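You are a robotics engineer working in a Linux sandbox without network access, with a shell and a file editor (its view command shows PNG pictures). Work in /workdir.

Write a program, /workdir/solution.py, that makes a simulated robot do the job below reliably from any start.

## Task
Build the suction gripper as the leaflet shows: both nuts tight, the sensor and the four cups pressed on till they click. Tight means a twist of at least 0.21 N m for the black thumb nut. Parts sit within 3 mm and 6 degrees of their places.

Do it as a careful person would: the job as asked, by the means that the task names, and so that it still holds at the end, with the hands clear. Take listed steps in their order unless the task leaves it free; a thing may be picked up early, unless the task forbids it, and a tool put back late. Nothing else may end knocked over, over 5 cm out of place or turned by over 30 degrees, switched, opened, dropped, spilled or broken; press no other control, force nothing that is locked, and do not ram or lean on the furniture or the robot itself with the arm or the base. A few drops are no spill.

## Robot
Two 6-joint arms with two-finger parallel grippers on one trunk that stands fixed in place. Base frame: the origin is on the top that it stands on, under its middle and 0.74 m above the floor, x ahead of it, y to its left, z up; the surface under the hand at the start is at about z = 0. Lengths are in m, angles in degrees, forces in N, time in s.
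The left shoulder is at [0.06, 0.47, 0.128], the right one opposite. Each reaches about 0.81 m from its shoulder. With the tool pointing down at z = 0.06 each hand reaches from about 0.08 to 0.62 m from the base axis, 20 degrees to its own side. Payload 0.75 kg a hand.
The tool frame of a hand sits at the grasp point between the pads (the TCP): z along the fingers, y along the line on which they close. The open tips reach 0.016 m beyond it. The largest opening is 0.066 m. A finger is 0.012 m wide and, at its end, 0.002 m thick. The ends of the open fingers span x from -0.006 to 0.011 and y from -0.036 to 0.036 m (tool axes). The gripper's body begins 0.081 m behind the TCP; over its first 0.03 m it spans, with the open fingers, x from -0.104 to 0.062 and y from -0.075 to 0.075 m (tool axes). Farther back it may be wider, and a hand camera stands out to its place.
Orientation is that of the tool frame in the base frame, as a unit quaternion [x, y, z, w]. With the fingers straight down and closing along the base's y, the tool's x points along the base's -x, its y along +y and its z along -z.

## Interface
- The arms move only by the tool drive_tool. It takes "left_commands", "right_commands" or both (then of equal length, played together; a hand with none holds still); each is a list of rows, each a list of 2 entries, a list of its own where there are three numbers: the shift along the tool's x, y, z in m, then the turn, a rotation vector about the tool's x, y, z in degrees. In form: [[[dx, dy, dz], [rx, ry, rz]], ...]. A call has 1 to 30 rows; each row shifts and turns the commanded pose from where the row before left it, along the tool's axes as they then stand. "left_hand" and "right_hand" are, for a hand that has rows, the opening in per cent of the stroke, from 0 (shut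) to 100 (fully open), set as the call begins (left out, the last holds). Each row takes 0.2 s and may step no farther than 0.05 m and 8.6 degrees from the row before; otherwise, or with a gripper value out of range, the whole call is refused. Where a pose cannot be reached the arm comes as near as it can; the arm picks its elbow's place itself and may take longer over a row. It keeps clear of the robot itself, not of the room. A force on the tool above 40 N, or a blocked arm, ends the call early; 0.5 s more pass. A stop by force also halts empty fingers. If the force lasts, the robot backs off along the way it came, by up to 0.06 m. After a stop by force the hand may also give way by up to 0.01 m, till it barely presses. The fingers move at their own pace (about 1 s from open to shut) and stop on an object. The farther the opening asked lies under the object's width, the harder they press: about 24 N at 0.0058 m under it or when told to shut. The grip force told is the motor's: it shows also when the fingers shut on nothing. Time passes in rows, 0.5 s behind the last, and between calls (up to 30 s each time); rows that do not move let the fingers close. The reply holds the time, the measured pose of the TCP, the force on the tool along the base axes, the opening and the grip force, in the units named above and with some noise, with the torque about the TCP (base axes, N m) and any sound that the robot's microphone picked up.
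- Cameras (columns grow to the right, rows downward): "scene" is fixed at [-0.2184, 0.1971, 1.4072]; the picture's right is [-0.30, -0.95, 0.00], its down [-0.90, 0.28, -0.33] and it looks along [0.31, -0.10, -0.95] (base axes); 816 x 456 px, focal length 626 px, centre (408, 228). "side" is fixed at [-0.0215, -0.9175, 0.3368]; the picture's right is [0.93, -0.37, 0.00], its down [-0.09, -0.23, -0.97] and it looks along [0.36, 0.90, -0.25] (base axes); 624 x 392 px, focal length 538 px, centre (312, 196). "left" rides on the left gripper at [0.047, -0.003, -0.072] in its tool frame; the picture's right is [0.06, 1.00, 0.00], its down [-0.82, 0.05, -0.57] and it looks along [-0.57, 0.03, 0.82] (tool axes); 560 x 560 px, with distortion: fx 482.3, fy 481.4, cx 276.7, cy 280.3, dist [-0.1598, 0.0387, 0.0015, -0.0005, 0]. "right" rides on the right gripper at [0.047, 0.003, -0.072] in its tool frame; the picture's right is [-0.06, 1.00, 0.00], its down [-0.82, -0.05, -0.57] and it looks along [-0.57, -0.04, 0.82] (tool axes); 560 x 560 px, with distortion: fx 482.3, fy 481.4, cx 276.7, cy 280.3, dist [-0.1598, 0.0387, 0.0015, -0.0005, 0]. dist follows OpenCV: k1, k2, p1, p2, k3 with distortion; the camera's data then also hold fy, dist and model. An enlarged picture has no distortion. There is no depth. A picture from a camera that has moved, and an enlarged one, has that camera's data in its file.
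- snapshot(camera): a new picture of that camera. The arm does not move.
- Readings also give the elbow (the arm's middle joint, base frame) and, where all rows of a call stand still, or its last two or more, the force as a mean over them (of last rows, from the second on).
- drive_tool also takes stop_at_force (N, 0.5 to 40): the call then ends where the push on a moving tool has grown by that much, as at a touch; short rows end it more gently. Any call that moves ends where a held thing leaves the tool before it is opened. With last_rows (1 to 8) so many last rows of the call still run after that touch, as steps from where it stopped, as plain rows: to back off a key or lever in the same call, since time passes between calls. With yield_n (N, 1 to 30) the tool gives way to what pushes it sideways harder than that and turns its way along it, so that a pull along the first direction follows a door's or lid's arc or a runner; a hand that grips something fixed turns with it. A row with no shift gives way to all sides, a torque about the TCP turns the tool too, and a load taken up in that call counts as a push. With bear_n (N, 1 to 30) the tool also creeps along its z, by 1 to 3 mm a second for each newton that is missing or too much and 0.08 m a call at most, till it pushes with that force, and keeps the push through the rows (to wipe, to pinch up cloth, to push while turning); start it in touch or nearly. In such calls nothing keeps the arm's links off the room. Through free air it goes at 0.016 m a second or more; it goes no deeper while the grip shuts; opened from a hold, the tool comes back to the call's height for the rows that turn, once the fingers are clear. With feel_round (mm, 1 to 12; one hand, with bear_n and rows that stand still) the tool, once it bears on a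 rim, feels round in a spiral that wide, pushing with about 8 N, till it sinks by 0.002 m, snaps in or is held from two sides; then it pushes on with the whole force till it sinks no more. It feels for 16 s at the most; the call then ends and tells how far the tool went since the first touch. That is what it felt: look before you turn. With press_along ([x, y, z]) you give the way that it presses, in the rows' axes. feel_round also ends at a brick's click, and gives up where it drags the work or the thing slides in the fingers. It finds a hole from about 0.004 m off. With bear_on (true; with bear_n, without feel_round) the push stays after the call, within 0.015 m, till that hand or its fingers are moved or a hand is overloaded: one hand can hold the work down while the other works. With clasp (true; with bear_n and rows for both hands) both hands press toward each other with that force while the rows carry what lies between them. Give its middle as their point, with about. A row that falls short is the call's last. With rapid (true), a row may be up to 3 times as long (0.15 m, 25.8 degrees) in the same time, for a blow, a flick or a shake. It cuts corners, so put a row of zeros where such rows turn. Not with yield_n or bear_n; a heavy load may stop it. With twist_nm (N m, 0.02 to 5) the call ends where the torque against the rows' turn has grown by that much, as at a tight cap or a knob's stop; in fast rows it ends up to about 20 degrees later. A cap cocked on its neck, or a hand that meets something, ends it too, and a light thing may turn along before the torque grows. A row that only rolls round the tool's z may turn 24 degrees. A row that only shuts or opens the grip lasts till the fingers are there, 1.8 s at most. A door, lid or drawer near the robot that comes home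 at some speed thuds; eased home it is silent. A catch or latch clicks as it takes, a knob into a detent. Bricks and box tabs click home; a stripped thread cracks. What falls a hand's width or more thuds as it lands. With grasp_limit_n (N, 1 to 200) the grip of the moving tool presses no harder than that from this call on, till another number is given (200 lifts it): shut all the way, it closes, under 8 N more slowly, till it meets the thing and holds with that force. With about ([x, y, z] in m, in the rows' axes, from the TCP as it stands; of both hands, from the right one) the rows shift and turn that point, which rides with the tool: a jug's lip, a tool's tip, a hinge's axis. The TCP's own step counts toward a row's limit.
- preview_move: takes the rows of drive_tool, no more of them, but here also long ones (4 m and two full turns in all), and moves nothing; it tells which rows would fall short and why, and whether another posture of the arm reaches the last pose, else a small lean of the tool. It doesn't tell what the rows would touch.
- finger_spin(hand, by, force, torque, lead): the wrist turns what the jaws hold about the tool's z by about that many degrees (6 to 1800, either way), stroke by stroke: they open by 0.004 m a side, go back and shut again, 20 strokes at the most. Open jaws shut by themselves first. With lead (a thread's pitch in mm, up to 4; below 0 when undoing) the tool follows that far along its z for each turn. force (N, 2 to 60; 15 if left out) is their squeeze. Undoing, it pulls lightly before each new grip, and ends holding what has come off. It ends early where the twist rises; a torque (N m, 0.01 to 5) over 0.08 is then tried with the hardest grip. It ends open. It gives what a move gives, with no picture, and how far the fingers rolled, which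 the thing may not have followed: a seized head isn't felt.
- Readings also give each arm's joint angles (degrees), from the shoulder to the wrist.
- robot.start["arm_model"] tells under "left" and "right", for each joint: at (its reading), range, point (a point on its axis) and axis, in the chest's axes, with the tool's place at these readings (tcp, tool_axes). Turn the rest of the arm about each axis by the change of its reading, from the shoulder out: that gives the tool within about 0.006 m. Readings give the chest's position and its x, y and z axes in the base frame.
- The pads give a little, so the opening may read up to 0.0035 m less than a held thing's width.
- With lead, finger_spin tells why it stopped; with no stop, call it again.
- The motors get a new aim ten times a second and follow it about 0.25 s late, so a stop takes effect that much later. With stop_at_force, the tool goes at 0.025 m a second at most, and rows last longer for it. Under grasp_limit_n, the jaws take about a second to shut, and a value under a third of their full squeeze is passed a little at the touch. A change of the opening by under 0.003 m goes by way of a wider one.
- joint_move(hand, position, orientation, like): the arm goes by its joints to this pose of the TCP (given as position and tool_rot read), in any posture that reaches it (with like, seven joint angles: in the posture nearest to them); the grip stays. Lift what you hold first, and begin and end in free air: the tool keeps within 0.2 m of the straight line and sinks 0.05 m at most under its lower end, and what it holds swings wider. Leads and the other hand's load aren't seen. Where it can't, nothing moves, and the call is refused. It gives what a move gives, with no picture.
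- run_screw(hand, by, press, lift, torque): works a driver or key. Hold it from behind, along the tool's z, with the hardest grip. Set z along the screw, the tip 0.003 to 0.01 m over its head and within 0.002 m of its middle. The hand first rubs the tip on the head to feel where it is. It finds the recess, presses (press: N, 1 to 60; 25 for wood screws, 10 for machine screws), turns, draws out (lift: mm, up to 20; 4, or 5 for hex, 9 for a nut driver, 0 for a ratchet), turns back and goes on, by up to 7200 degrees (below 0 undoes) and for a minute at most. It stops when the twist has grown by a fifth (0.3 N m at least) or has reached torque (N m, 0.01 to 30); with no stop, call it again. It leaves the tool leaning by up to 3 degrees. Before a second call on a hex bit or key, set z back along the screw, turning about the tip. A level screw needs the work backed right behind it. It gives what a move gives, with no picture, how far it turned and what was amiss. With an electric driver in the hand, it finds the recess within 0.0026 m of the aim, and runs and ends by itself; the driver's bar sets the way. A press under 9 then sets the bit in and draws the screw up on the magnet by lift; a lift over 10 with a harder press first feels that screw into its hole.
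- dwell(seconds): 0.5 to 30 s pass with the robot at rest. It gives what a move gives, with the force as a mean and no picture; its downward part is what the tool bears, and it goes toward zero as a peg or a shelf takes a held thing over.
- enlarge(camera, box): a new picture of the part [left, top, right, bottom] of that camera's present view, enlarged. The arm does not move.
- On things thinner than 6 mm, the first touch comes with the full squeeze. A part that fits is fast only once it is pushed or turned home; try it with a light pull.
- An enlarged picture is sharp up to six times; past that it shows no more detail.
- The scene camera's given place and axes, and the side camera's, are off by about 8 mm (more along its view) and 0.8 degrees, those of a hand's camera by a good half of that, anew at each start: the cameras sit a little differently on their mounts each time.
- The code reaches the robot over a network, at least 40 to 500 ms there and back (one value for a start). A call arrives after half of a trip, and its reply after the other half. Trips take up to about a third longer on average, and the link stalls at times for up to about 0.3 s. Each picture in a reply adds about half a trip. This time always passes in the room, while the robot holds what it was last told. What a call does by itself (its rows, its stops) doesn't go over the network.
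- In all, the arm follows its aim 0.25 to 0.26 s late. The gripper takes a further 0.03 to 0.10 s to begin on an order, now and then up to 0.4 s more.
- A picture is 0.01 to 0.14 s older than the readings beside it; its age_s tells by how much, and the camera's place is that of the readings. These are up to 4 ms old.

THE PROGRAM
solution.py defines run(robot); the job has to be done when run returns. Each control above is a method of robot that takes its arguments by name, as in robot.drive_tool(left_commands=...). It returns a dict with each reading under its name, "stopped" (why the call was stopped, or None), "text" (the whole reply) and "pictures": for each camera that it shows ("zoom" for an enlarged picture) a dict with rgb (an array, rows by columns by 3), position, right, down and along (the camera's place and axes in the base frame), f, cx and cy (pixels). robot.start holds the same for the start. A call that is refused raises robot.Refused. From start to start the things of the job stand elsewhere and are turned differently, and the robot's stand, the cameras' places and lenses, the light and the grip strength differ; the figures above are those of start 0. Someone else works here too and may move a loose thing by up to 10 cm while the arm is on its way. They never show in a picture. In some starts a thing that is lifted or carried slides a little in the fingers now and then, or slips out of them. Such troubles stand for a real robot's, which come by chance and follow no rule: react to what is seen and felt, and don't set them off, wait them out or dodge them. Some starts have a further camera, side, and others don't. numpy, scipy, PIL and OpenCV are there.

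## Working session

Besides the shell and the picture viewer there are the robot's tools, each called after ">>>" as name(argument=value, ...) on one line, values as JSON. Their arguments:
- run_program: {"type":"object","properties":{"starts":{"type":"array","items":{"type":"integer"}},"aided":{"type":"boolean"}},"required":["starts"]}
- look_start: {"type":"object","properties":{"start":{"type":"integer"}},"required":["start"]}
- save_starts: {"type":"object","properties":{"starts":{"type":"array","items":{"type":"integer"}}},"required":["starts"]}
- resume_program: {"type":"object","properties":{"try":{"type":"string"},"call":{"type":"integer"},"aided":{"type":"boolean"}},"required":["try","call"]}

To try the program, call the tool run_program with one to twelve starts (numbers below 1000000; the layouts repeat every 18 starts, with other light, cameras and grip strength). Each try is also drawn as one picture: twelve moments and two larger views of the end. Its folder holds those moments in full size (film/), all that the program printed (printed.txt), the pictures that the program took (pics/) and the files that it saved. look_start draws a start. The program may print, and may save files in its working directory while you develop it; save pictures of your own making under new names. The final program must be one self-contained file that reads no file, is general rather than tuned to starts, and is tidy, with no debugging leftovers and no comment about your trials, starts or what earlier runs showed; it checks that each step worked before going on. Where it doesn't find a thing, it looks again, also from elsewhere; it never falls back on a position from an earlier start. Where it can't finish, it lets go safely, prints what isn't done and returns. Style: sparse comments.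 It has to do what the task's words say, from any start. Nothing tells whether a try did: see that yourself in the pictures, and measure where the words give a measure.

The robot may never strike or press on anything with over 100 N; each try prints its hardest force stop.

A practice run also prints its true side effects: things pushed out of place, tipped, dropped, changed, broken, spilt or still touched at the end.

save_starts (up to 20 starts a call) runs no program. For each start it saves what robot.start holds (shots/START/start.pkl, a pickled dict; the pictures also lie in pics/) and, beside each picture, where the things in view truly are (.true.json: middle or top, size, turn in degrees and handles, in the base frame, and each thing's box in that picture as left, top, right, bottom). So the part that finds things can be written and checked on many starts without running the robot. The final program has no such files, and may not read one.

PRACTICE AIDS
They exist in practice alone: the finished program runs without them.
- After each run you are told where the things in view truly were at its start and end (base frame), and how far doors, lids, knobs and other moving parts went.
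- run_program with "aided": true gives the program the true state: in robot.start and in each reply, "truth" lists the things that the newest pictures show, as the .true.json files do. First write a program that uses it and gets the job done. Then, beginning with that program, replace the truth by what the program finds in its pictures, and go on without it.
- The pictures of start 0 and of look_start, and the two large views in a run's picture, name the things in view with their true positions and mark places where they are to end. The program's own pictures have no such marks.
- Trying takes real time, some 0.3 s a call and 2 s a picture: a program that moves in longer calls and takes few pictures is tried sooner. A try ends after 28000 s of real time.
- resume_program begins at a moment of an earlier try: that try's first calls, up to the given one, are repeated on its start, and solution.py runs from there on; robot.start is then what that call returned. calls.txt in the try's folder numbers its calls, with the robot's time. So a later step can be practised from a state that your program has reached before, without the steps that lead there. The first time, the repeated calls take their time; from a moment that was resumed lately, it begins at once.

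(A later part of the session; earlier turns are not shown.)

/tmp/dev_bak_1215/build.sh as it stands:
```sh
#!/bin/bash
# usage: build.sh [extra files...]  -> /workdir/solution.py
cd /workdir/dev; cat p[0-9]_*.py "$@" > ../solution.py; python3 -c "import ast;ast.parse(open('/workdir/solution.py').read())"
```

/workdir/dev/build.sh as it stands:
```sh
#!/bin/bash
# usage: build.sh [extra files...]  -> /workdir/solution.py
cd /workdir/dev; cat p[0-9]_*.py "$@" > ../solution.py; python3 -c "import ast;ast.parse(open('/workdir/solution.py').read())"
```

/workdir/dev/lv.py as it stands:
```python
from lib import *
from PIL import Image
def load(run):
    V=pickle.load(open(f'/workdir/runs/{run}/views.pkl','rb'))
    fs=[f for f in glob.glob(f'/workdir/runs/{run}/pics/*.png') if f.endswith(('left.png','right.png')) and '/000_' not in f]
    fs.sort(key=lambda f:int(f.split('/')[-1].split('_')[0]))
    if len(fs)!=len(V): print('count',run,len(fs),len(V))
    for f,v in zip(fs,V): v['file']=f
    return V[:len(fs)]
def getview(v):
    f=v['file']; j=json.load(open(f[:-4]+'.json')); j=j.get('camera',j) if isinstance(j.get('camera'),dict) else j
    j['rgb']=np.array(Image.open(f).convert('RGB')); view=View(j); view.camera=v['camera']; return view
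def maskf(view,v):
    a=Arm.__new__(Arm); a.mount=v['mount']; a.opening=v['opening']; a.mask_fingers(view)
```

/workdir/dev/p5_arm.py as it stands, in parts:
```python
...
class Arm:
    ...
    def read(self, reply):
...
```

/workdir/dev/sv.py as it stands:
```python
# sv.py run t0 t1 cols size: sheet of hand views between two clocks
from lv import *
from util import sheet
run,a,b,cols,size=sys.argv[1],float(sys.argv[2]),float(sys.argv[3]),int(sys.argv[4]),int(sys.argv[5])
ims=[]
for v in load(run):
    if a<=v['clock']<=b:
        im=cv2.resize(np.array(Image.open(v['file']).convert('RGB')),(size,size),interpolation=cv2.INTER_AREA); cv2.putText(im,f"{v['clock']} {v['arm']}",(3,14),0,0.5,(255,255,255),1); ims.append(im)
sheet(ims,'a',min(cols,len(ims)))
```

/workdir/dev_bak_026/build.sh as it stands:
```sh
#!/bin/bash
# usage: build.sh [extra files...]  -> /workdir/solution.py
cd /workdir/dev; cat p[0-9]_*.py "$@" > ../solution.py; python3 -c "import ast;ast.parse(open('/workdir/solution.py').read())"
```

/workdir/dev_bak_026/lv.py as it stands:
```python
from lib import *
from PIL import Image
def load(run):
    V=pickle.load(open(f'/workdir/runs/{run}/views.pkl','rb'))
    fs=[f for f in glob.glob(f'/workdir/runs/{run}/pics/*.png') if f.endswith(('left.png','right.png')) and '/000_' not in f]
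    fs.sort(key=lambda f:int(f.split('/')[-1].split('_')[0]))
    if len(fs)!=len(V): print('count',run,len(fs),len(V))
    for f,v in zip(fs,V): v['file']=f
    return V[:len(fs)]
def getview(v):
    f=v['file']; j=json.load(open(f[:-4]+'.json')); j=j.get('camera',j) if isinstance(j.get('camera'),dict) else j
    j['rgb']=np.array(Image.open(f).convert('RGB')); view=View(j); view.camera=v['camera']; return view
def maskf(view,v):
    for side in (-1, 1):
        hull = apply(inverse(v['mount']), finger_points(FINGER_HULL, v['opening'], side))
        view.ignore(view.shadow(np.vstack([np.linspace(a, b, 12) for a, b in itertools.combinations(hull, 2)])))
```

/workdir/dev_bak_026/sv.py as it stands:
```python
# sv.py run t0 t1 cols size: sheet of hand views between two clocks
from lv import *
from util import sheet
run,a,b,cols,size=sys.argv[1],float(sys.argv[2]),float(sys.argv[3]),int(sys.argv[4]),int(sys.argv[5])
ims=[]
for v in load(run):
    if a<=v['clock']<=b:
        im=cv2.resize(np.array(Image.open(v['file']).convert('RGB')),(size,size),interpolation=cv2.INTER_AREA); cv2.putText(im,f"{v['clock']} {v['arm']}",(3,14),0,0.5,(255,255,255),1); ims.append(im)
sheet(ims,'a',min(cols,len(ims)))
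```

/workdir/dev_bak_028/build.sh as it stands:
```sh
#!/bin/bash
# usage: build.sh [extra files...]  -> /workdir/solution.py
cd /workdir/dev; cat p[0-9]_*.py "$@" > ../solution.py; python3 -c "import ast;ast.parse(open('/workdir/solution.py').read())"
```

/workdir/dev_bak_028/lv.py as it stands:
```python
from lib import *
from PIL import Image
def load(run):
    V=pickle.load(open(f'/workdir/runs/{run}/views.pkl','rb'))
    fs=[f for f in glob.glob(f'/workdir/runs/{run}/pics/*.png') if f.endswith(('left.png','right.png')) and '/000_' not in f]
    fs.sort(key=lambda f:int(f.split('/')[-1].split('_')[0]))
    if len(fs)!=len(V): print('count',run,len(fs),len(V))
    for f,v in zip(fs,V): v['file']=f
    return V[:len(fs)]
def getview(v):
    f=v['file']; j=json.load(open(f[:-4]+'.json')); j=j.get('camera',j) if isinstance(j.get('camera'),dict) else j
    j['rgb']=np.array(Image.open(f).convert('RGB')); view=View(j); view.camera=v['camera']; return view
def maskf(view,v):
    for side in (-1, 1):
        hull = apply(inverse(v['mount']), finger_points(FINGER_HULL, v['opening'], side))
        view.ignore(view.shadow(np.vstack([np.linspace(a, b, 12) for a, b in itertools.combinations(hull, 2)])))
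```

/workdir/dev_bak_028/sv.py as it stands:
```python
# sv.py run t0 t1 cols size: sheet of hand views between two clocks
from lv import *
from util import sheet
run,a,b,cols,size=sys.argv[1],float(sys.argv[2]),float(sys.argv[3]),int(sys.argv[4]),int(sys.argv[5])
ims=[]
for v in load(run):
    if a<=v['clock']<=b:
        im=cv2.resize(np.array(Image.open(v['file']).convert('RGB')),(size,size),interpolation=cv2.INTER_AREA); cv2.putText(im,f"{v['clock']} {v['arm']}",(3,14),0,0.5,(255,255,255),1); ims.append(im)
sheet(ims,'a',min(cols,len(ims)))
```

>>> run_program(starts=[111,112,113,114,115,116,117,118,119,120,121,122])

```text
start 111: the program ran to its end; ended at 1853 s after 839 calls; force stops 0; side effects: none; picture: runs/032_start111/film.png
truly, at the start (base frame, m): gripper body middle [0.247, 0.03, 0.044], turned 148.0 degrees; blue cross arm middle [0.413, 0.015, 0.028], turned -3.0 degrees; blue cross arm middle [0.32, 0.205, 0.028], turned -91.0 degrees; stem spring middle [0.43, 0.427, 0.014], turned -80.0 degrees; stem spring middle [0.177, 0.193, 0.014], turned 53.0 degrees; stem spring middle [0.279, 0.428, 0.014], turned -158.0 degrees; stem spring middle [0.294, 0.319, 0.026], turned 58.0 degrees; black thumb nut middle [0.439, 0.229, 0.011], turned -150.0 degrees; black thumb nut middle [0.185, 0.267, 0.011], turned 125.0 degrees; green suction cup middle [0.474, -0.317, 0.019], turned -72.0 degrees; green suction cup middle [0.391, -0.17, 0.019], turned -14.0 degrees; green suction cup middle [0.335, -0.395, 0.019], turned -131.0 degrees; green suction cup middle [0.227, -0.344, 0.031], turned -103.0 degrees; sheet sensor middle [0.185, -0.241, 0.034], turned -40.0 degrees; spring board middle [0.366, 0.318, 0.012],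 turned -82.0 degrees; leaflet middle [0.554, -0.037, 0.133], turned -90.0 degrees
truly, at the end (base frame, m): gripper body middle [0.247, 0.029, 0.044], turned 150.0 degrees; blue cross arm middle [0.308, -0.005, 0.088], turned -30.0 degrees; blue cross arm middle [0.186, 0.063, 0.088], turned 150.0 degrees; stem spring middle [0.153, 0.005, 0.09], turned 115.0 degrees; stem spring middle [0.22, 0.123, 0.09], turned -99.0 degrees; stem spring middle [0.274, -0.064, 0.09], turned -5.0 degrees; black thumb nut middle [0.186, 0.064, 0.087], turned -44.0 degrees; black thumb nut middle [0.308, -0.005, 0.087], turned 16.0 degrees; green suction cup middle [0.22, 0.122, 0.124], turned -161.0 degrees; green suction cup middle [0.274, -0.064, 0.124], turned 124.0 degrees; green suction cup middle [0.342, 0.054, 0.124], turned -146.0 degrees; green suction cup middle [0.152, 0.004, 0.124], turned -177.0 degrees; sheet sensor middle [0.247, 0.029, 0.096], turned -132.0 degrees; spring board middle [0.366, 0.318, 0.012], turned -82.0 degrees; cup board middle [0.319, -0.297, 0.013], turned -93.0 degrees
Done.
{'found13': 1, 'the left arm did not arrive': 1, 'it has shifted in the fingers': 1, 'feel thumb nut': 1, 'feel spring': 3} cpu 531 201

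start 112: the program ran to its end; ended at 1634 s after 785 calls; force stops 0; side effects: none; picture: runs/032_start112/film.png
truly, at the start (base frame, m): gripper body middle [0.268, -0.017, 0.044], turned 90.0 degrees; blue cross arm middle [0.044, 0.114, 0.028], turned 78.0 degrees; blue cross arm middle [0.196, 0.222, 0.028], turned -122.0 degrees; stem spring middle [0.257, 0.42, 0.026], turned -56.0 degrees; stem spring middle [0.314, 0.447, 0.014], turned 95.0 degrees; stem spring middle [0.216, 0.34, 0.026], turned -113.0 degrees; stem spring middle [0.318, 0.155, 0.014], turned 179.0 degrees; black thumb nut middle [0.414, 0.379, 0.011], turned 150.0 degrees; black thumb nut middle [0.37, 0.472, 0.011], turned -115.0 degrees; green suction cup middle [0.137, -0.029, 0.019], turned 113.0 degrees; green suction cup middle [0.292, -0.181, 0.031], turned 18.0 degrees; green suction cup middle [0.158, -0.102, 0.019], turned 87.0 degrees; green suction cup middle [0.374, -0.164, 0.031], turned 39.0 degrees; sheet sensor middle [0.314, -0.313, 0.034], turned -87.0 degrees; leaflet middle [0.518, -0.002, 0.133], turned -91.0 degrees; cup board middle [0.28, -0.22, 0.013], turned -90.0 degrees
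truly, at the end (base frame, m): gripper body middle [0.268, -0.018, 0.044], turned 90.0 degrees; blue cross arm middle [0.269, 0.052, 0.088], turned -89.0 degrees; blue cross arm middle [0.269, -0.088, 0.088], turned 90.0 degrees; stem spring middle [0.336, 0.053, 0.09], turned -38.0 degrees; stem spring middle [0.2, -0.087, 0.09], turned -126.0 degrees; stem spring middle [0.338, -0.087, 0.09], turned 8.0 degrees; stem spring middle [0.201, 0.052, 0.09], turned 164.0 degrees; black thumb nut middle [0.268, 0.052, 0.087], turned 90.0 degrees; black thumb nut middle [0.268, -0.088, 0.087], turned -12.0 degrees; green suction cup middle [0.201, 0.052, 0.124], turned 118.0 degrees; green suction cup middle [0.337, 0.053, 0.124], turned -12.0 degrees; green suction cup middle [0.337, -0.088, 0.124], turned -167.0 degrees; green suction cup middle [0.201, -0.088, 0.124], turned 159.0 degrees; sheet sensor middle [0.268, -0.018, 0.096], turned -159.0 degrees; spring board middle [0.277, 0.365, 0.012], turned -92.0 degrees; cup board middle [0.28, -0.22, 0.013], turned -90.0 degrees
Done.
{'found13': 1, 'feel sensor': 1, 'feel spring': 2, 'feel cup': 1} cpu 394 204

start 113: the program ran to its end; ended at 1402 s after 750 calls; force stops 0; side effects: none; picture: runs/032_start113/film.png
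truly, at the start (base frame, m): gripper body middle [0.275, 0.075, 0.044], turned -90.0 degrees; blue cross arm middle [0.059, 0.196, 0.028], turned 85.0 degrees; blue cross arm middle [0.389, 0.103, 0.028], turned 170.0 degrees; stem spring middle [0.382, 0.281, 0.014], turned -135.0 degrees; stem spring middle [0.295, 0.48, 0.014], turned 30.0 degrees; stem spring middle [0.309, 0.321, 0.014], turned -83.0 degrees; stem spring middle [0.472, 0.335, 0.014], turned -11.0 degrees; black thumb nut middle [0.351, 0.36, 0.023], turned -176.0 degrees; black thumb nut middle [0.177, 0.36, 0.011], turned 58.0 degrees; green suction cup middle [0.302, -0.239, 0.019], turned 154.0 degrees; green suction cup middle [0.161, -0.02, 0.019], turned 129.0 degrees; green suction cup middle [0.158, -0.184, 0.031], turned 126.0 degrees; green suction cup middle [0.227, -0.295, 0.019], turned -164.0 degrees; sheet sensor middle [0.238, -0.179, 0.046], turned -113.0 degrees; cup board middle [0.242, -0.163, 0.013], turned -81.0 degrees; leaflet middle [0.545, 0.071, 0.133], turned -92.0 degrees
truly, at the end (base frame, m): gripper body middle [0.276, 0.077, 0.044], turned -88.0 degrees; blue cross arm middle [0.275, 0.147, 0.088], turned 92.0 degrees; blue cross arm middle [0.279, 0.007, 0.088], turned 93.0 degrees; stem spring middle [0.211, 0.004, 0.09], turned 145.0 degrees; stem spring middle [0.342, 0.148, 0.09], turned 158.0 degrees; stem spring middle [0.346, 0.01, 0.09], turned 59.0 degrees; stem spring middle [0.207, 0.145, 0.09], turned 129.0 degrees; black thumb nut middle [0.274, 0.147, 0.087], turned 135.0 degrees; black thumb nut middle [0.278, 0.007, 0.087], turned 159.0 degrees; green suction cup middle [0.347, 0.011, 0.124], turned 82.0 degrees; green suction cup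 middle [0.207, 0.145, 0.124], turned -81.0 degrees; green suction cup middle [0.343, 0.149, 0.124], turned 97.0 degrees; green suction cup middle [0.211, 0.004, 0.124], turned -27.0 degrees; sheet sensor middle [0.276, 0.077, 0.096], turned 158.0 degrees; spring board middle [0.309, 0.407, 0.012], turned -89.0 degrees; cup board middle [0.242, -0.163, 0.013], turned -81.0 degrees
Done.
{'found13': 1, 'feel spring': 2, 'feel cup': 3} cpu 288 202

start 114: the program ran to its end; ended at 1610 s after 763 calls; force stops 0; side effects: none; picture: runs/032_start114/film.png
truly, at the start (base frame, m): gripper body middle [0.257, 0.071, 0.044], turned -87.0 degrees; blue cross arm middle [0.317, 0.251, 0.028], turned -86.0 degrees; blue cross arm middle [0.322, 0.317, 0.028], turned -86.0 degrees; stem spring middle [0.434, 0.272, 0.014], turned -102.0 degrees; stem spring middle [0.279, 0.199, 0.014], turned 165.0 degrees; stem spring middle [0.494, 0.398, 0.014], turned -138.0 degrees; stem spring middle [0.394, 0.071, 0.014], turned 100.0 degrees; black thumb nut middle [0.192, 0.323, 0.011], turned 83.0 degrees; black thumb nut middle [0.168, 0.253, 0.011], turned 51.0 degrees; green suction cup middle [0.186, -0.123, 0.019], turned -85.0 degrees; green suction cup middle [0.395, -0.017, 0.019], turned -82.0 degrees; green suction cup middle [0.394, -0.137, 0.031], turned -17.0 degrees; green suction cup middle [0.164, -0.252, 0.019], turned -51.0 degrees; sheet sensor middle [0.264, -0.176, 0.046], turned 113.0 degrees; cup board middle [0.29, -0.192, 0.013], turned -95.0 degrees; leaflet middle [0.564, 0.075, 0.133], turned -90.0 degrees
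truly, at the end (base frame, m): gripper body middle [0.257, 0.071, 0.044], turned -87.0 degrees; blue cross arm middle [0.261, 0.0, 0.087], turned 93.0 degrees; blue cross arm middle [0.253, 0.141, 0.088], turned -87.0 degrees; stem spring middle [0.329, 0.004, 0.09], turned 68.0 degrees; stem spring middle [0.193, -0.004, 0.09], turned -55.0 degrees; stem spring middle [0.32, 0.144, 0.09], turned -99.0 degrees; black thumb nut middle [0.253, 0.141, 0.087], turned 42.0 degrees; black thumb nut middle [0.26, 0.001, 0.087], turned 135.0 degrees; green suction cup middle [0.185, 0.138, 0.124], turned -82.0 degrees; green suction cup middle [0.321, 0.144, 0.124], turned -108.0 degrees; green suction cup middle [0.193, -0.003, 0.124], turned 19.0 degrees; green suction cup middle [0.329, 0.004, 0.124], turned 73.0 degrees; sheet sensor middle [0.257, 0.071, 0.096], turned -131.0 degrees; spring board middle [0.325, 0.41, 0.012], turned -90.0 degrees; cup board middle [0.29, -0.192, 0.013], turned -95.0 degrees
Done.
{'found13': 1, 'feel spring': 1, 'feel cup': 2} cpu 345 193

start 115: the program ran to its end; ended at 1929 s after 842 calls; force stops 0; side effects: none; picture: runs/032_start115/film.png
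truly, at the start (base frame, m): gripper body middle [0.307, 0.001, 0.044], turned 80.0 degrees; blue cross arm middle [0.376, 0.187, 0.028], turned -103.0 degrees; blue cross arm middle [0.394, 0.256, 0.028], turned -91.0 degrees; stem spring middle [0.531, 0.277, 0.014], turned -2.0 degrees; stem spring middle [0.252, 0.234, 0.014], turned -68.0 degrees; stem spring middle [0.459, 0.433, 0.014], turned 72.0 degrees; stem spring middle [0.45, 0.124, 0.014], turned -165.0 degrees; black thumb nut middle [0.252, 0.443, 0.011], turned -168.0 degrees; black thumb nut middle [0.516, 0.359, 0.011], turned 177.0 degrees; green suction cup middle [0.179, -0.157, 0.019], turned 7.0 degrees; green suction cup middle [0.235, -0.352, 0.019], turned -75.0 degrees; green suction cup middle [0.198, -0.219, 0.031], turned -59.0 degrees; green suction cup middle [0.168, -0.302, 0.019], turned -152.0 degrees; sheet sensor middle [0.255, -0.15, 0.046], turned -73.0 degrees; cup board middle [0.294, -0.211, 0.013], turned -89.0 degrees; leaflet middle [0.592, 0.039, 0.133], turned -90.0 degrees
truly, at the end (base frame, m): gripper body middle [0.309, -0.001, 0.044], turned 79.0 degrees; blue cross arm middle [0.296, -0.07, 0.088], turned 79.0 degrees; blue cross arm middle [0.322, 0.067, 0.088], turned -101.0 degrees; stem spring middle [0.362, -0.082, 0.09], turned 56.0 degrees; stem spring middle [0.229, -0.057, 0.09], turned 101.0 degrees; stem spring middle [0.389, 0.054, 0.09], turned 106.0 degrees; stem spring middle [0.255, 0.079, 0.09], turned -92.0 degrees; black thumb nut middle [0.296, -0.07, 0.087], turned -62.0 degrees; black thumb nut middle [0.322, 0.068, 0.087], turned 129.0 degrees; green suction cup middle [0.389, 0.054, 0.124], turned 26.0 degrees; green suction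 cup middle [0.229, -0.057, 0.124], turned -111.0 degrees; green suction cup middle [0.255, 0.08, 0.124], turned 155.0 degrees; green suction cup middle [0.363, -0.083, 0.124], turned -29.0 degrees; sheet sensor middle [0.309, -0.001, 0.096], turned -173.0 degrees; spring board middle [0.375, 0.36, 0.012], turned -90.0 degrees; cup board middle [0.294, -0.211, 0.013], turned -89.0 degrees
Done.
{'found13': 1, 'feel thumb nut': 1, 'feel sensor': 1, 'feel spring': 5, 'feel cup': 4} cpu 469 198

start 116: the program ran to its end; ended at 1586 s after 759 calls; force stops 0; side effects: none; picture: runs/032_start116/film.png
truly, at the start (base frame, m): gripper body middle [0.263, -0.091, 0.044], turned -1.0 degrees; blue cross arm middle [0.333, 0.154, 0.028], turned 93.0 degrees; blue cross arm middle [0.146, 0.122, 0.028], turned 166.0 degrees; stem spring middle [0.25, 0.072, 0.014], turned -121.0 degrees; stem spring middle [0.216, 0.064, 0.014], turned -12.0 degrees; stem spring middle [0.438, 0.347, 0.014], turned -97.0 degrees; stem spring middle [0.455, 0.403, 0.014], turned -29.0 degrees; black thumb nut middle [0.242, 0.429, 0.011], turned -23.0 degrees; black thumb nut middle [0.379, 0.216, 0.011], turned 27.0 degrees; green suction cup middle [0.341, 0.059, 0.019], turned -101.0 degrees; green suction cup middle [0.472, -0.314, 0.019], turned 48.0 degrees; green suction cup middle [0.421, 0.021, 0.019], turned 57.0 degrees; green suction cup middle [0.131, -0.313, 0.019], turned -79.0 degrees; sheet sensor middle [0.396, -0.368, 0.034], turned -69.0 degrees; spring board middle [0.325, 0.31, 0.012], turned -90.0 degrees; leaflet middle [0.563, -0.027, 0.133], turned -90.0 degrees
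truly, at the end (base frame, m): gripper body middle [0.265, -0.087, 0.044], turned -2.0 degrees; blue cross arm middle [0.335, -0.09, 0.088], turned 178.0 degrees; blue cross arm middle [0.195, -0.084, 0.088], turned 178.0 degrees; stem spring middle [0.198, -0.015, 0.09], turned -11.0 degrees; stem spring middle [0.333, -0.158, 0.09], turned 156.0 degrees; stem spring middle [0.336, -0.022, 0.09], turned -54.0 degrees; black thumb nut middle [0.335, -0.09, 0.087], turned 38.0 degrees; black thumb nut middle [0.195, -0.084, 0.087], turned -123.0 degrees; green suction cup middle [0.198, -0.016, 0.124], turned -118.0 degrees; green suction cup middle [0.192, -0.152, 0.124], turned 0.0 degrees; green suction cup middle [0.337, -0.022, 0.124], turned 41.0 degrees; green suction cup middle [0.333, -0.158, 0.124], turned 54.0 degrees; sheet sensor middle [0.265, -0.087, 0.096], turned -131.0 degrees; spring board middle [0.325, 0.31, 0.012], turned -90.0 degrees; cup board middle [0.245, -0.292, 0.013], turned -64.0 degrees
Done.
{'found13': 1, 'feel thumb nut': 1, 'feel spring': 2, 'feel cup': 3} cpu 313 202

start 117: the program ran to its end; ended at 1427 s after 746 calls; force stops 0; side effects: none; picture: runs/032_start117/film.png
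truly, at the start (base frame, m): gripper body middle [0.194, 0.01, 0.044], turned 149.0 degrees; blue cross arm middle [0.16, 0.153, 0.028], turned 90.0 degrees; blue cross arm middle [0.457, 0.377, 0.028], turned 165.0 degrees; stem spring middle [0.202, 0.393, 0.026], turned 136.0 degrees; stem spring middle [0.251, 0.209, 0.014], turned 154.0 degrees; stem spring middle [0.174, 0.209, 0.014], turned 104.0 degrees; stem spring middle [0.079, 0.34, 0.014], turned 96.0 degrees; black thumb nut middle [0.291, 0.438, 0.011], turned 171.0 degrees; black thumb nut middle [0.242, 0.261, 0.011], turned -157.0 degrees; green suction cup middle [0.101, -0.169, 0.019], turned -56.0 degrees; green suction cup middle [0.241, -0.244, 0.031], turned -8.0 degrees; green suction cup middle [0.328, -0.14, 0.019], turned -70.0 degrees; green suction cup middle [0.276, -0.33, 0.019], turned 116.0 degrees; sheet sensor middle [0.327, -0.195, 0.046], turned 96.0 degrees; leaflet middle [0.464, 0.025, 0.133], turned -90.0 degrees; spring board middle [0.225, 0.36, 0.012], turned -90.0 degrees
truly, at the end (base frame, m): gripper body middle [0.196, 0.013, 0.044], turned 152.0 degrees; blue cross arm middle [0.257, -0.019, 0.088], turned -28.0 degrees; blue cross arm middle [0.134, 0.046, 0.088], turned 152.0 degrees; stem spring middle [0.289, 0.041, 0.09], turned -156.0 degrees; stem spring middle [0.102, -0.015, 0.09], turned -107.0 degrees; stem spring middle [0.224, -0.08, 0.09], turned 173.0 degrees; stem spring middle [0.167, 0.106, 0.09], turned -170.0 degrees; black thumb nut middle [0.134, 0.046, 0.087], turned -165.0 degrees; black thumb nut middle [0.257, -0.02, 0.087], turned 67.0 degrees; green suction cup middle [0.166, 0.106, 0.124], turned 36.0 degrees; green suction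 cup middle [0.289, 0.041, 0.124], turned 174.0 degrees; green suction cup middle [0.102, -0.015, 0.124], turned -158.0 degrees; green suction cup middle [0.225, -0.079, 0.124], turned -107.0 degrees; sheet sensor middle [0.196, 0.013, 0.096], turned 20.0 degrees; spring board middle [0.225, 0.36, 0.012], turned -90.0 degrees; cup board middle [0.23, -0.22, 0.013], turned -90.0 degrees
Done.
{'found13': 1, 'the left arm did not arrive': 1, 'feel spring': 5} cpu 315 198

start 118: the program ran to its end; ended at 2006 s after 862 calls; force stops 0; side effects: none; picture: runs/032_start118/film.png
truly, at the start (base frame, m): gripper body middle [0.377, 0.02, 0.044], turned -102.0 degrees; blue cross arm middle [0.376, 0.192, 0.028], turned -98.0 degrees; blue cross arm middle [0.24, 0.5, 0.028], turned -75.0 degrees; stem spring middle [0.448, 0.479, 0.014], turned -75.0 degrees; stem spring middle [0.213, 0.324, 0.014], turned -100.0 degrees; stem spring middle [0.522, 0.261, 0.014], turned 28.0 degrees; stem spring middle [0.336, 0.286, 0.014], turned 123.0 degrees; black thumb nut middle [0.517, 0.413, 0.011], turned -124.0 degrees; black thumb nut middle [0.286, 0.259, 0.011], turned -58.0 degrees; green suction cup middle [0.23, -0.165, 0.019], turned 138.0 degrees; green suction cup middle [0.376, -0.215, 0.031], turned -135.0 degrees; green suction cup middle [0.369, -0.088, 0.019], turned 122.0 degrees; green suction cup middle [0.522, -0.259, 0.019], turned -89.0 degrees; sheet sensor middle [0.399, -0.338, 0.034], turned 4.0 degrees; spring board middle [0.375, 0.36, 0.012], turned -90.0 degrees; cup board middle [0.38, -0.22, 0.013], turned -90.0 degrees
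truly, at the end (base frame, m): gripper body middle [0.375, 0.021, 0.044], turned -105.0 degrees; blue cross arm middle [0.357, -0.047, 0.088], turned 75.0 degrees; blue cross arm middle [0.395, 0.089, 0.088], turned -106.0 degrees; stem spring middle [0.291, -0.029, 0.09], turned 141.0 degrees; stem spring middle [0.423, -0.064, 0.09], turned 85.0 degrees; stem spring middle [0.328, 0.107, 0.09], turned -19.0 degrees; stem spring middle [0.459, 0.071, 0.09], turned -80.0 degrees; black thumb nut middle [0.394, 0.089, 0.087], turned 108.0 degrees; black thumb nut middle [0.356, -0.046, 0.087], turned 3.0 degrees; green suction cup middle [0.46, 0.07, 0.124], turned 137.0 degrees; green suction cup middle [0.329, 0.107, 0.124], turned -32.0 degrees; green suction cup middle [0.423, -0.065, 0.124], turned 97.0 degrees; green suction cup middle [0.292, -0.029, 0.124], turned -89.0 degrees; sheet sensor middle [0.375, 0.021, 0.096], turned -63.0 degrees; spring board middle [0.375, 0.36, 0.012], turned -90.0 degrees; cup board middle [0.38, -0.22, 0.013], turned -90.0 degrees
Done.
{'found13': 1, 'feel cross arm': 1, 'feel thumb nut': 1, 'feel sensor': 2, 'feel spring': 4, 'feel cup': 2} cpu 291 199

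start 119: the program ran to its end; ended at 1440 s after 737 calls; force stops 0; side effects: none; picture: runs/032_start119/film.png
truly, at the start (base frame, m): gripper body middle [0.215, -0.054, 0.044], turned -131.0 degrees; blue cross arm middle [0.399, 0.115, 0.028], turned -97.0 degrees; blue cross arm middle [0.361, 0.21, 0.028], turned -99.0 degrees; stem spring middle [0.29, 0.39, 0.014], turned -173.0 degrees; stem spring middle [0.503, 0.324, 0.014], turned 60.0 degrees; stem spring middle [0.473, 0.042, 0.014], turned -65.0 degrees; stem spring middle [0.329, 0.413, 0.014], turned -95.0 degrees; black thumb nut middle [0.515, 0.392, 0.011], turned 48.0 degrees; black thumb nut middle [0.222, 0.111, 0.011], turned -89.0 degrees; green suction cup middle [0.464, -0.055, 0.019], turned -44.0 degrees; green suction cup middle [0.476, -0.361, 0.019], turned 31.0 degrees; green suction cup middle [0.37, -0.377, 0.019], turned -34.0 degrees; green suction cup middle [0.392, 0.03, 0.019], turned 19.0 degrees; sheet sensor middle [0.311, -0.322, 0.046], turned -142.0 degrees; leaflet middle [0.609, -0.009, 0.133], turned -90.0 degrees; cup board middle [0.391, -0.263, 0.013], turned -89.0 degrees
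truly, at the end (base frame, m): gripper body middle [0.214, -0.054, 0.044], turned -131.0 degrees; blue cross arm middle [0.26, -0.002, 0.088], turned -131.0 degrees; blue cross arm middle [0.168, -0.107, 0.088], turned 49.0 degrees; stem spring middle [0.118, -0.062, 0.09], turned -49.0 degrees; stem spring middle [0.21, 0.044, 0.09], turned -141.0 degrees; stem spring middle [0.218, -0.151, 0.09], turned 67.0 degrees; black thumb nut middle [0.168, -0.107, 0.087], turned 63.0 degrees; black thumb nut middle [0.261, -0.002, 0.087], turned 75.0 degrees; green suction cup middle [0.311, -0.047, 0.124], turned 35.0 degrees; green suction cup middle [0.117, -0.062, 0.124], turned -160.0 degrees; green suction cup middle [0.219, -0.152, 0.124], turned 120.0 degrees; green suction cup middle [0.209, 0.043, 0.124], turned 7.0 degrees; sheet sensor middle [0.214, -0.054, 0.096], turned -3.0 degrees; spring board middle [0.375, 0.31, 0.012], turned -90.0 degrees; cup board middle [0.391, -0.263, 0.013], turned -89.0 degrees
Done.
{'found13': 1, 'feel spring': 3} cpu 264 208

start 120: the program ran to its end; ended at 1389 s after 711 calls; force stops 0; side effects: none; picture: runs/032_start120/film.png
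truly, at the start (base frame, m): gripper body middle [0.159, -0.052, 0.044], turned -107.0 degrees; blue cross arm middle [0.253, 0.157, 0.028], turned -102.0 degrees; blue cross arm middle [0.318, -0.038, 0.028], turned 159.0 degrees; stem spring middle [0.323, 0.267, 0.026], turned 58.0 degrees; stem spring middle [0.385, 0.285, 0.014], turned -97.0 degrees; stem spring middle [0.153, 0.33, 0.014], turned 155.0 degrees; stem spring middle [0.212, 0.246, 0.014], turned -167.0 degrees; black thumb nut middle [0.409, 0.394, 0.011], turned 29.0 degrees; black thumb nut middle [0.11, 0.178, 0.011], turned -177.0 degrees; green suction cup middle [0.128, -0.235, 0.019], turned 88.0 degrees; green suction cup middle [0.162, -0.322, 0.019], turned 98.0 degrees; green suction cup middle [0.369, -0.253, 0.031], turned -60.0 degrees; green suction cup middle [0.199, -0.394, 0.019], turned 54.0 degrees; sheet sensor middle [0.213, -0.223, 0.046], turned 34.0 degrees; leaflet middle [0.514, -0.025, 0.133], turned -90.0 degrees; cup board middle [0.28, -0.27, 0.013], turned -90.0 degrees
truly, at the end (base frame, m): gripper body middle [0.159, -0.053, 0.044], turned -108.0 degrees; blue cross arm middle [0.181, 0.014, 0.088], turned -108.0 degrees; blue cross arm middle [0.136, -0.119, 0.088], turned -108.0 degrees; stem spring middle [0.202, -0.14, 0.09], turned 94.0 degrees; stem spring middle [0.072, -0.098, 0.09], turned -71.0 degrees; stem spring middle [0.116, 0.036, 0.09], turned -99.0 degrees; stem spring middle [0.245, -0.007, 0.09], turned -28.0 degrees; black thumb nut middle [0.137, -0.119, 0.087], turned -117.0 degrees; black thumb nut middle [0.18, 0.014, 0.087], turned 174.0 degrees; green suction cup middle [0.245, -0.008, 0.124], turned -81.0 degrees; green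 suction cup middle [0.072, -0.098, 0.124], turned 5.0 degrees; green suction cup middle [0.116, 0.035, 0.124], turned 162.0 degrees; green suction cup middle [0.201, -0.14, 0.124], turned 170.0 degrees; sheet sensor middle [0.159, -0.053, 0.096], turned -59.0 degrees; spring board middle [0.275, 0.31, 0.012], turned -90.0 degrees; cup board middle [0.28, -0.27, 0.013], turned -90.0 degrees
Done.
{'found13': 1, 'feel cross arm': 1, 'feel thumb nut': 1, 'feel spring': 3, 'feel cup': 2} cpu 273 202

start 121: the program ran to its end; ended at 1417 s after 729 calls; force stops 0; side effects: none; picture: runs/032_start121/film.png
truly, at the start (base frame, m): gripper body middle [0.326, -0.01, 0.044], turned 83.0 degrees; blue cross arm middle [0.296, 0.14, 0.028], turned -96.0 degrees; blue cross arm middle [0.372, 0.232, 0.028], turned -83.0 degrees; stem spring middle [0.265, 0.422, 0.014], turned 44.0 degrees; stem spring middle [0.309, 0.284, 0.007], turned 173.0 degrees; stem spring middle [0.483, 0.254, 0.014], turned -169.0 degrees; stem spring middle [0.356, 0.482, 0.014], turned -16.0 degrees; black thumb nut middle [0.508, 0.44, 0.011], turned 45.0 degrees; black thumb nut middle [0.438, 0.474, 0.011], turned 34.0 degrees; green suction cup middle [0.335, -0.307, 0.019], turned 171.0 degrees; green suction cup middle [0.401, -0.336, 0.019], turned 142.0 degrees; green suction cup middle [0.449, -0.043, 0.019], turned -159.0 degrees; green suction cup middle [0.466, 0.046, 0.019], turned 141.0 degrees; sheet sensor middle [0.255, -0.287, 0.034], turned -26.0 degrees; cup board middle [0.38, -0.22, 0.013], turned -90.0 degrees; leaflet middle [0.616, 0.026, 0.133], turned -92.0 degrees
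truly, at the end (base frame, m): gripper body middle [0.327, -0.009, 0.044], turned 83.0 degrees; blue cross arm middle [0.336, 0.06, 0.088], turned -97.0 degrees; blue cross arm middle [0.32, -0.079, 0.088], turned 83.0 degrees; stem spring middle [0.252, -0.072, 0.09], turned -140.0 degrees; stem spring middle [0.403, 0.051, 0.09], turned 134.0 degrees; stem spring middle [0.269, 0.067, 0.09], turned 123.0 degrees; stem spring middle [0.387, -0.087, 0.09], turned 127.0 degrees; black thumb nut middle [0.319, -0.079, 0.087], turned -146.0 degrees; black thumb nut middle [0.335, 0.06, 0.087], turned -110.0 degrees; green suction cup middle [0.252, -0.072, 0.124], turned 104.0 degrees; green suction cup middle [0.268, 0.067, 0.124], turned -105.0 degrees; green suction cup middle [0.387, -0.087, 0.124], turned -151.0 degrees; green suction cup middle [0.403, 0.052, 0.124], turned 89.0 degrees; sheet sensor middle [0.327, -0.009, 0.096], turned -107.0 degrees; spring board middle [0.375, 0.36, 0.012], turned -90.0 degrees; cup board middle [0.38, -0.22, 0.013], turned -90.0 degrees
Done.
{'found13': 1, 'feel thumb nut': 1, 'feel cup': 2} cpu 267 198

start 122: the program ran to its end; ended at 1791 s after 786 calls; force stops 0; side effects: none; picture: runs/032_start122/film.png
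truly, at the start (base frame, m): gripper body middle [0.273, -0.009, 0.044], turned -84.0 degrees; blue cross arm middle [0.356, 0.137, 0.028], turned -89.0 degrees; blue cross arm middle [0.288, 0.22, 0.028], turned 93.0 degrees; stem spring middle [0.353, 0.399, 0.014], turned -140.0 degrees; stem spring middle [0.205, 0.178, 0.014], turned -174.0 degrees; stem spring middle [0.166, 0.115, 0.014], turned 157.0 degrees; stem spring middle [0.165, 0.338, 0.014], turned -81.0 degrees; black thumb nut middle [0.405, 0.053, 0.011], turned 68.0 degrees; black thumb nut middle [0.251, 0.434, 0.011], turned -117.0 degrees; green suction cup middle [0.299, -0.21, 0.019], turned 17.0 degrees; green suction cup middle [0.397, -0.269, 0.031], turned -128.0 degrees; green suction cup middle [0.163, -0.205, 0.019], turned -9.0 degrees; green suction cup middle [0.393, -0.445, 0.019], turned 134.0 degrees; sheet sensor middle [0.237, -0.173, 0.034], turned 151.0 degrees; spring board middle [0.325, 0.31, 0.012], turned -90.0 degrees; cup board middle [0.34, -0.307, 0.013], turned -91.0 degrees
truly, at the end (base frame, m): gripper body middle [0.277, -0.006, 0.044], turned -82.0 degrees; blue cross arm middle [0.268, 0.064, 0.088], turned 97.0 degrees; blue cross arm middle [0.288, -0.075, 0.087], turned -82.0 degrees; stem spring middle [0.354, -0.065, 0.09], turned -24.0 degrees; stem spring middle [0.22, -0.085, 0.09], turned -10.0 degrees; stem spring middle [0.2, 0.054, 0.09], turned 149.0 degrees; stem spring middle [0.335, 0.072, 0.09], turned 35.0 degrees; black thumb nut middle [0.287, -0.075, 0.087], turned -87.0 degrees; black thumb nut middle [0.268, 0.064, 0.087], turned 127.0 degrees; green suction cup middle [0.22, -0.085, 0.124], turned 146.0 degrees; green suction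 cup middle [0.2, 0.055, 0.124], turned -15.0 degrees; green suction cup middle [0.335, 0.072, 0.124], turned -31.0 degrees; green suction cup middle [0.355, -0.065, 0.124], turned 58.0 degrees; sheet sensor middle [0.277, -0.006, 0.096], turned 52.0 degrees; spring board middle [0.325, 0.31, 0.012], turned -90.0 degrees; cup board middle [0.34, -0.307, 0.013], turned -91.0 degrees
Done.
{'found13': 1, 'feel cross arm': 1, 'feel thumb nut': 1, 'feel spring': 5, 'feel cup': 3} cpu 397 217
```

```bash
cd /workdir; rm -rf dev_bak_032; mkdir dev_bak_032; cp dev/p[0-9]_*.py dev/build.sh dev/d_*.py dev_bak_032/; for s in 111 117; do echo "== $s"; grep -n '!!' -B7 -A9 runs/032_start$s/log.txt | cut -c1-170; done; grep -h "heard" runs/032_start*/log.txt | sed 's/^ *[0-9.]* *//' | sort | uniq -c
```

```text
== 111
29- 245.7      in hand True M(0.61,170,0,) [-0.4 -0.   0.2  0.4 -0.1 -0.1]
30- 245.7     = grasp True 4s
31- 245.7    held 29.4 [-0.1 -0.   0.2  0.4 -0.2 -0.1]
32- 245.7   = fetch left 17s
33- 245.7   fit left seat:cross arm[70.  0.]
34- 258.4     heard thud
35- 258.4     stopped stopped in row 7 (left hand): the held thing left the tool; the comman 
36: 258.4     !! travel Trouble('the left arm did not arrive') ['travel:1581']
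37- 258.4   recover
38- 260.1    find_body
39- 262.9     observe M(0.56,815,0,True)
40- 266.4   fetch seat:cross arm[70.  0.]
41- 266.4    plan seat:cross arm[70.  0.] (cross arm@[317. 208.  27.] lean 0)
42- 266.4    = plan (cross arm@[317. 208.  27.] lean 0, <left grip 0 cost 0.1 tilt 0 at [321. 208.  24.] lean 0 way 1.0>, None) 1s
43- 266.4    inspect cross arm@[317. 208.  27.] lean 0 left
44- 275.3    = inspect False 10s
45- 275.3    plan seat:cross arm[70.  0.] (cross arm@[356. 129.  28.] lean 0)
46- 275.3    = plan (cross arm@[356. 129.  28.] lean 0, <left grip 0 cost 0.1 tilt 0 at [361. 129.  24.] lean 0 way 1.0>, None) 1s
47- 275.3    inspect cross arm@[356. 129.  28.] lean 0 left
48- 288.3    = inspect True 10s
49- 288.3    plan seat:cross arm[70.  0.] (cross arm@[355. 129.  27.] lean 0)
50- 288.3    = plan (cross arm@[355. 129.  27.] lean 0, <left grip 0 cost 0.1 tilt 0 at [360. 129.  23.] lean 0 way 1.0>, None) 1s
51- 288.3     grasp cross arm@[355. 129.  27.] lean 0 <left grip 0 cost 0.1 tilt 0 at [360. 129.  23.] lean 0 way 1.0>
52- 312.2      in hand False M(0.16,159,4,) [0. 0. 0. 0. 0. 0.]
53: 312.2      !! grasp Trouble('it has shifted in the fingers') ['grasp:1916', 'check_hold:1934']
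54- 312.2   recover
55- 316.4    stopped stopped in row 1 (left hand): the held thing left the tool; the comman 
56- 317.2    find_body
57- 322.9     observe M(0.56,830,0,True)
58- 325.8   fetch seat:cross arm[70.  0.]
59- 325.8    plan seat:cross arm[70.  0.] (cross arm@[316.  90.  28.] lean 2, cross arm@[357. 129.  27.] lean 0)
60- 325.8    = plan (cross arm@[357. 129.  27.] lean 0, <left grip 0 cost 0.5 tilt 0 at [353. 130.  23.] lean 0 way 1.0>, None) 1s
61- 325.8    inspect cross arm@[357. 129.  27.] lean 0 left
62- 335.9    = inspect True 8s
== 117
21- 233.9      in hand True M(0.72,183,0,) [-0.5  0.   0.5 -0.1 -0.2 -0.2]
22- 233.9     = grasp True 2s
23- 233.9    held 29.7 [-0.3  0.   0.8 -0.1 -0.2 -0.2]
24- 233.9   = fetch left 11s
25- 233.9   fit left seat:cross arm[-70.   0.]
26- 239.2     heard thud
27- 239.2     stopped stopped in row 18 (left hand): the held thing left the tool; the comma 
28: 239.2     !! travel Trouble('the left arm did not arrive') ['travel:1581']
29- 239.2   recover
30- 240.7    find_body
31- 249.9     observe M(0.59,866,0,True)
32- 252.8   fetch seat:cross arm[-70.   0.]
33- 252.8    plan seat:cross arm[-70.   0.] (cross arm@[161. 153.  26.] lean 2, cross arm@[310.  93.  27.] lean 0)
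34- 252.8    = plan (cross arm@[310.  93.  27.] lean 0, <left grip 0 cost 0.1 tilt 0 at [310.  89.  24.] lean 0 way 1.0>, None) 1s
35- 252.8    inspect cross arm@[310.  93.  27.] lean 0 left
36- 259.8    = inspect True 4s
37- 259.8    plan seat:cross arm[-70.   0.] (cross arm@[310.  93.  27.] lean 2)
     60 heard snap
      2 heard thud
```

```bash
cd /workdir; for s in $(seq 111 122); do python3 - $s <<'EOF'
import sys,re
L=open(f'/workdir/runs/032_start{sys.argv[1]}/log.txt').read().split('\n')
out=[];cur=None
for l in L:
    w=l.split()
    if len(w)>1 and w[1]=='tighten': cur=[]
    elif len(w)>3 and w[1]=='r' and cur is not None: cur.append(float(w[3]))
    elif len(w)>3 and w[1]=='=' and w[2]=='tighten': out.append((w[3][0],len(cur),cur[-3:])); cur=None
print(sys.argv[1],out)
EOF
done
```

```text
111 [('T', 8, [0.32, 0.35, 0.41]), ('T', 8, [0.25, 0.33, 0.36])]
112 [('T', 6, [0.27, 0.34, 0.32]), ('T', 6, [0.33, 0.33, 0.37])]
113 [('T', 9, [0.32, 0.32, 0.42]), ('T', 7, [0.34, 0.34, 0.36])]
114 [('F', 22, [0.26, 0.28, 0.3]), ('T', 5, [0.27, 0.39, 0.35]), ('T', 7, [0.26, 0.34, 0.36])]
115 [('T', 8, [0.34, 0.34, 0.38]), ('T', 10, [0.35, 0.32, 0.36])]
116 [('T', 9, [0.3, 0.35, 0.33]), ('T', 8, [0.32, 0.36, 0.32])]
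117 [('T', 7, [0.31, 0.36, 0.36]), ('T', 7, [0.29, 0.38, 0.34])]
118 [('T', 9, [0.3, 0.31, 0.33]), ('T', 9, [0.32, 0.33, 0.31])]
119 [('T', 7, [0.27, 0.36, 0.35]), ('T', 9, [0.28, 0.35, 0.35])]
120 [('T', 10, [0.31, 0.36, 0.37]), ('T', 10, [0.34, 0.33, 0.37])]
121 [('T', 9, [0.33, 0.37, 0.37]), ('T', 9, [0.31, 0.36, 0.39])]
122 [('T', 8, [0.34, 0.37, 0.38]), ('T', 10, [0.31, 0.31, 0.38])]
```

```bash
cd /workdir/dev; python3 sv.py 032_start111 280 336 4 380; sed -n 62,75p ../runs/032_start111/log.txt | cut -c1-170; python3 - <<'EOF'
import pickle,numpy as np
R=pickle.load(open('/workdir/runs/032_start111/replies.pkl','rb'))
for c,k,a,r in R:
    if 288<r['clock']<320: print(c,r['clock'],k,{x:y for x,y in a.items() if x not in('position','orientation','like')},r['left_position'],r['left_opening'],r['left_finger_force'],(r.get('stopped') or '')[:60])
EOF
```

```text
 335.9    = inspect True 8s
 335.9    plan seat:cross arm[70.  0.] (cross arm@[349. 131.  26.] lean 6)
 335.9    = plan (cross arm@[349. 131.  26.] lean 6, <left grip -12 cost 1.5 tilt 13 at [343. 133.  21.] lean 6 way 1.0>, None) 1s
 335.9     grasp cross arm@[349. 131.  26.] lean 6 <left grip -12 cost 1.5 tilt 13 at [343. 133.  21.] lean 6 way 1.0>
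 360.6      in hand True M(0.72,171,4,) [ 9.3 -0.4  2.8  2.2 -0.   0.5]
 360.6     = grasp True 3s
 360.6    held 29.4 [ 8.4 -0.4  3.6  2.2 -0.3  0.5]
 360.6   = fetch left 14s
 360.6   fit left seat:cross arm[70.  0.]
 373.6     in hand True M(0.71,171,2,) [-0.1  0.   0.  -0.1 -0.  -0.1]
 373.6     observe M(0.63,140,3,True)
 378.3    stroke [-1.   0.4 11.3] lean 3.7 
 380.8    settle [ 0.1 -0.7 14. ] lean 4.3 
 380.8     in hand True M(0.69,171,2,) [ 0.   0.1 -0.  -0.2 -0.  -0. ]
110 288.3 drive_tool {'left_commands': 6, 'left_hand': 100.0} [0.3337, 0.154, 0.1915] 0.066 0.1 
112 302.4 drive_tool {'left_commands': 13, 'left_hand': 69.69696969696969} [0.3581, 0.1298, 0.0628] 0.046 0.1 
114 304.6 drive_tool {'left_commands': 3} [0.3586, 0.1286, 0.0525] 0.046 0.1 
115 306.2 drive_tool {'left_commands': 5} [0.3596, 0.1278, 0.0435] 0.046 0.1 
116 308.1 drive_tool {'left_commands': 6} [0.3601, 0.1276, 0.0254] 0.046 0.1 
117 309.3 drive_tool {'left_commands': 3, 'grasp_limit_n': 200, 'left_hand': 0.0} [0.36, 0.1276, 0.0252] 0.0294 33.4 
118 312.2 drive_tool {'left_commands': 11} [0.3601, 0.1295, 0.066] 0.0307 0.1 
120 316.4 drive_tool {'left_commands': 1} [0.3604, 0.1289, 0.067] 0.0 24.8 stopped in row 1 (left hand): the held thing left the tool; 
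121 317.2 drive_tool {'right_commands': 1, 'right_hand': 100.0} [0.3604, 0.1289, 0.0669] 0.0 25.9 
122 318.2 joint_move {'hand': 'left'} [0.3602, 0.1291, 0.0669] 0.0 25.6 
```

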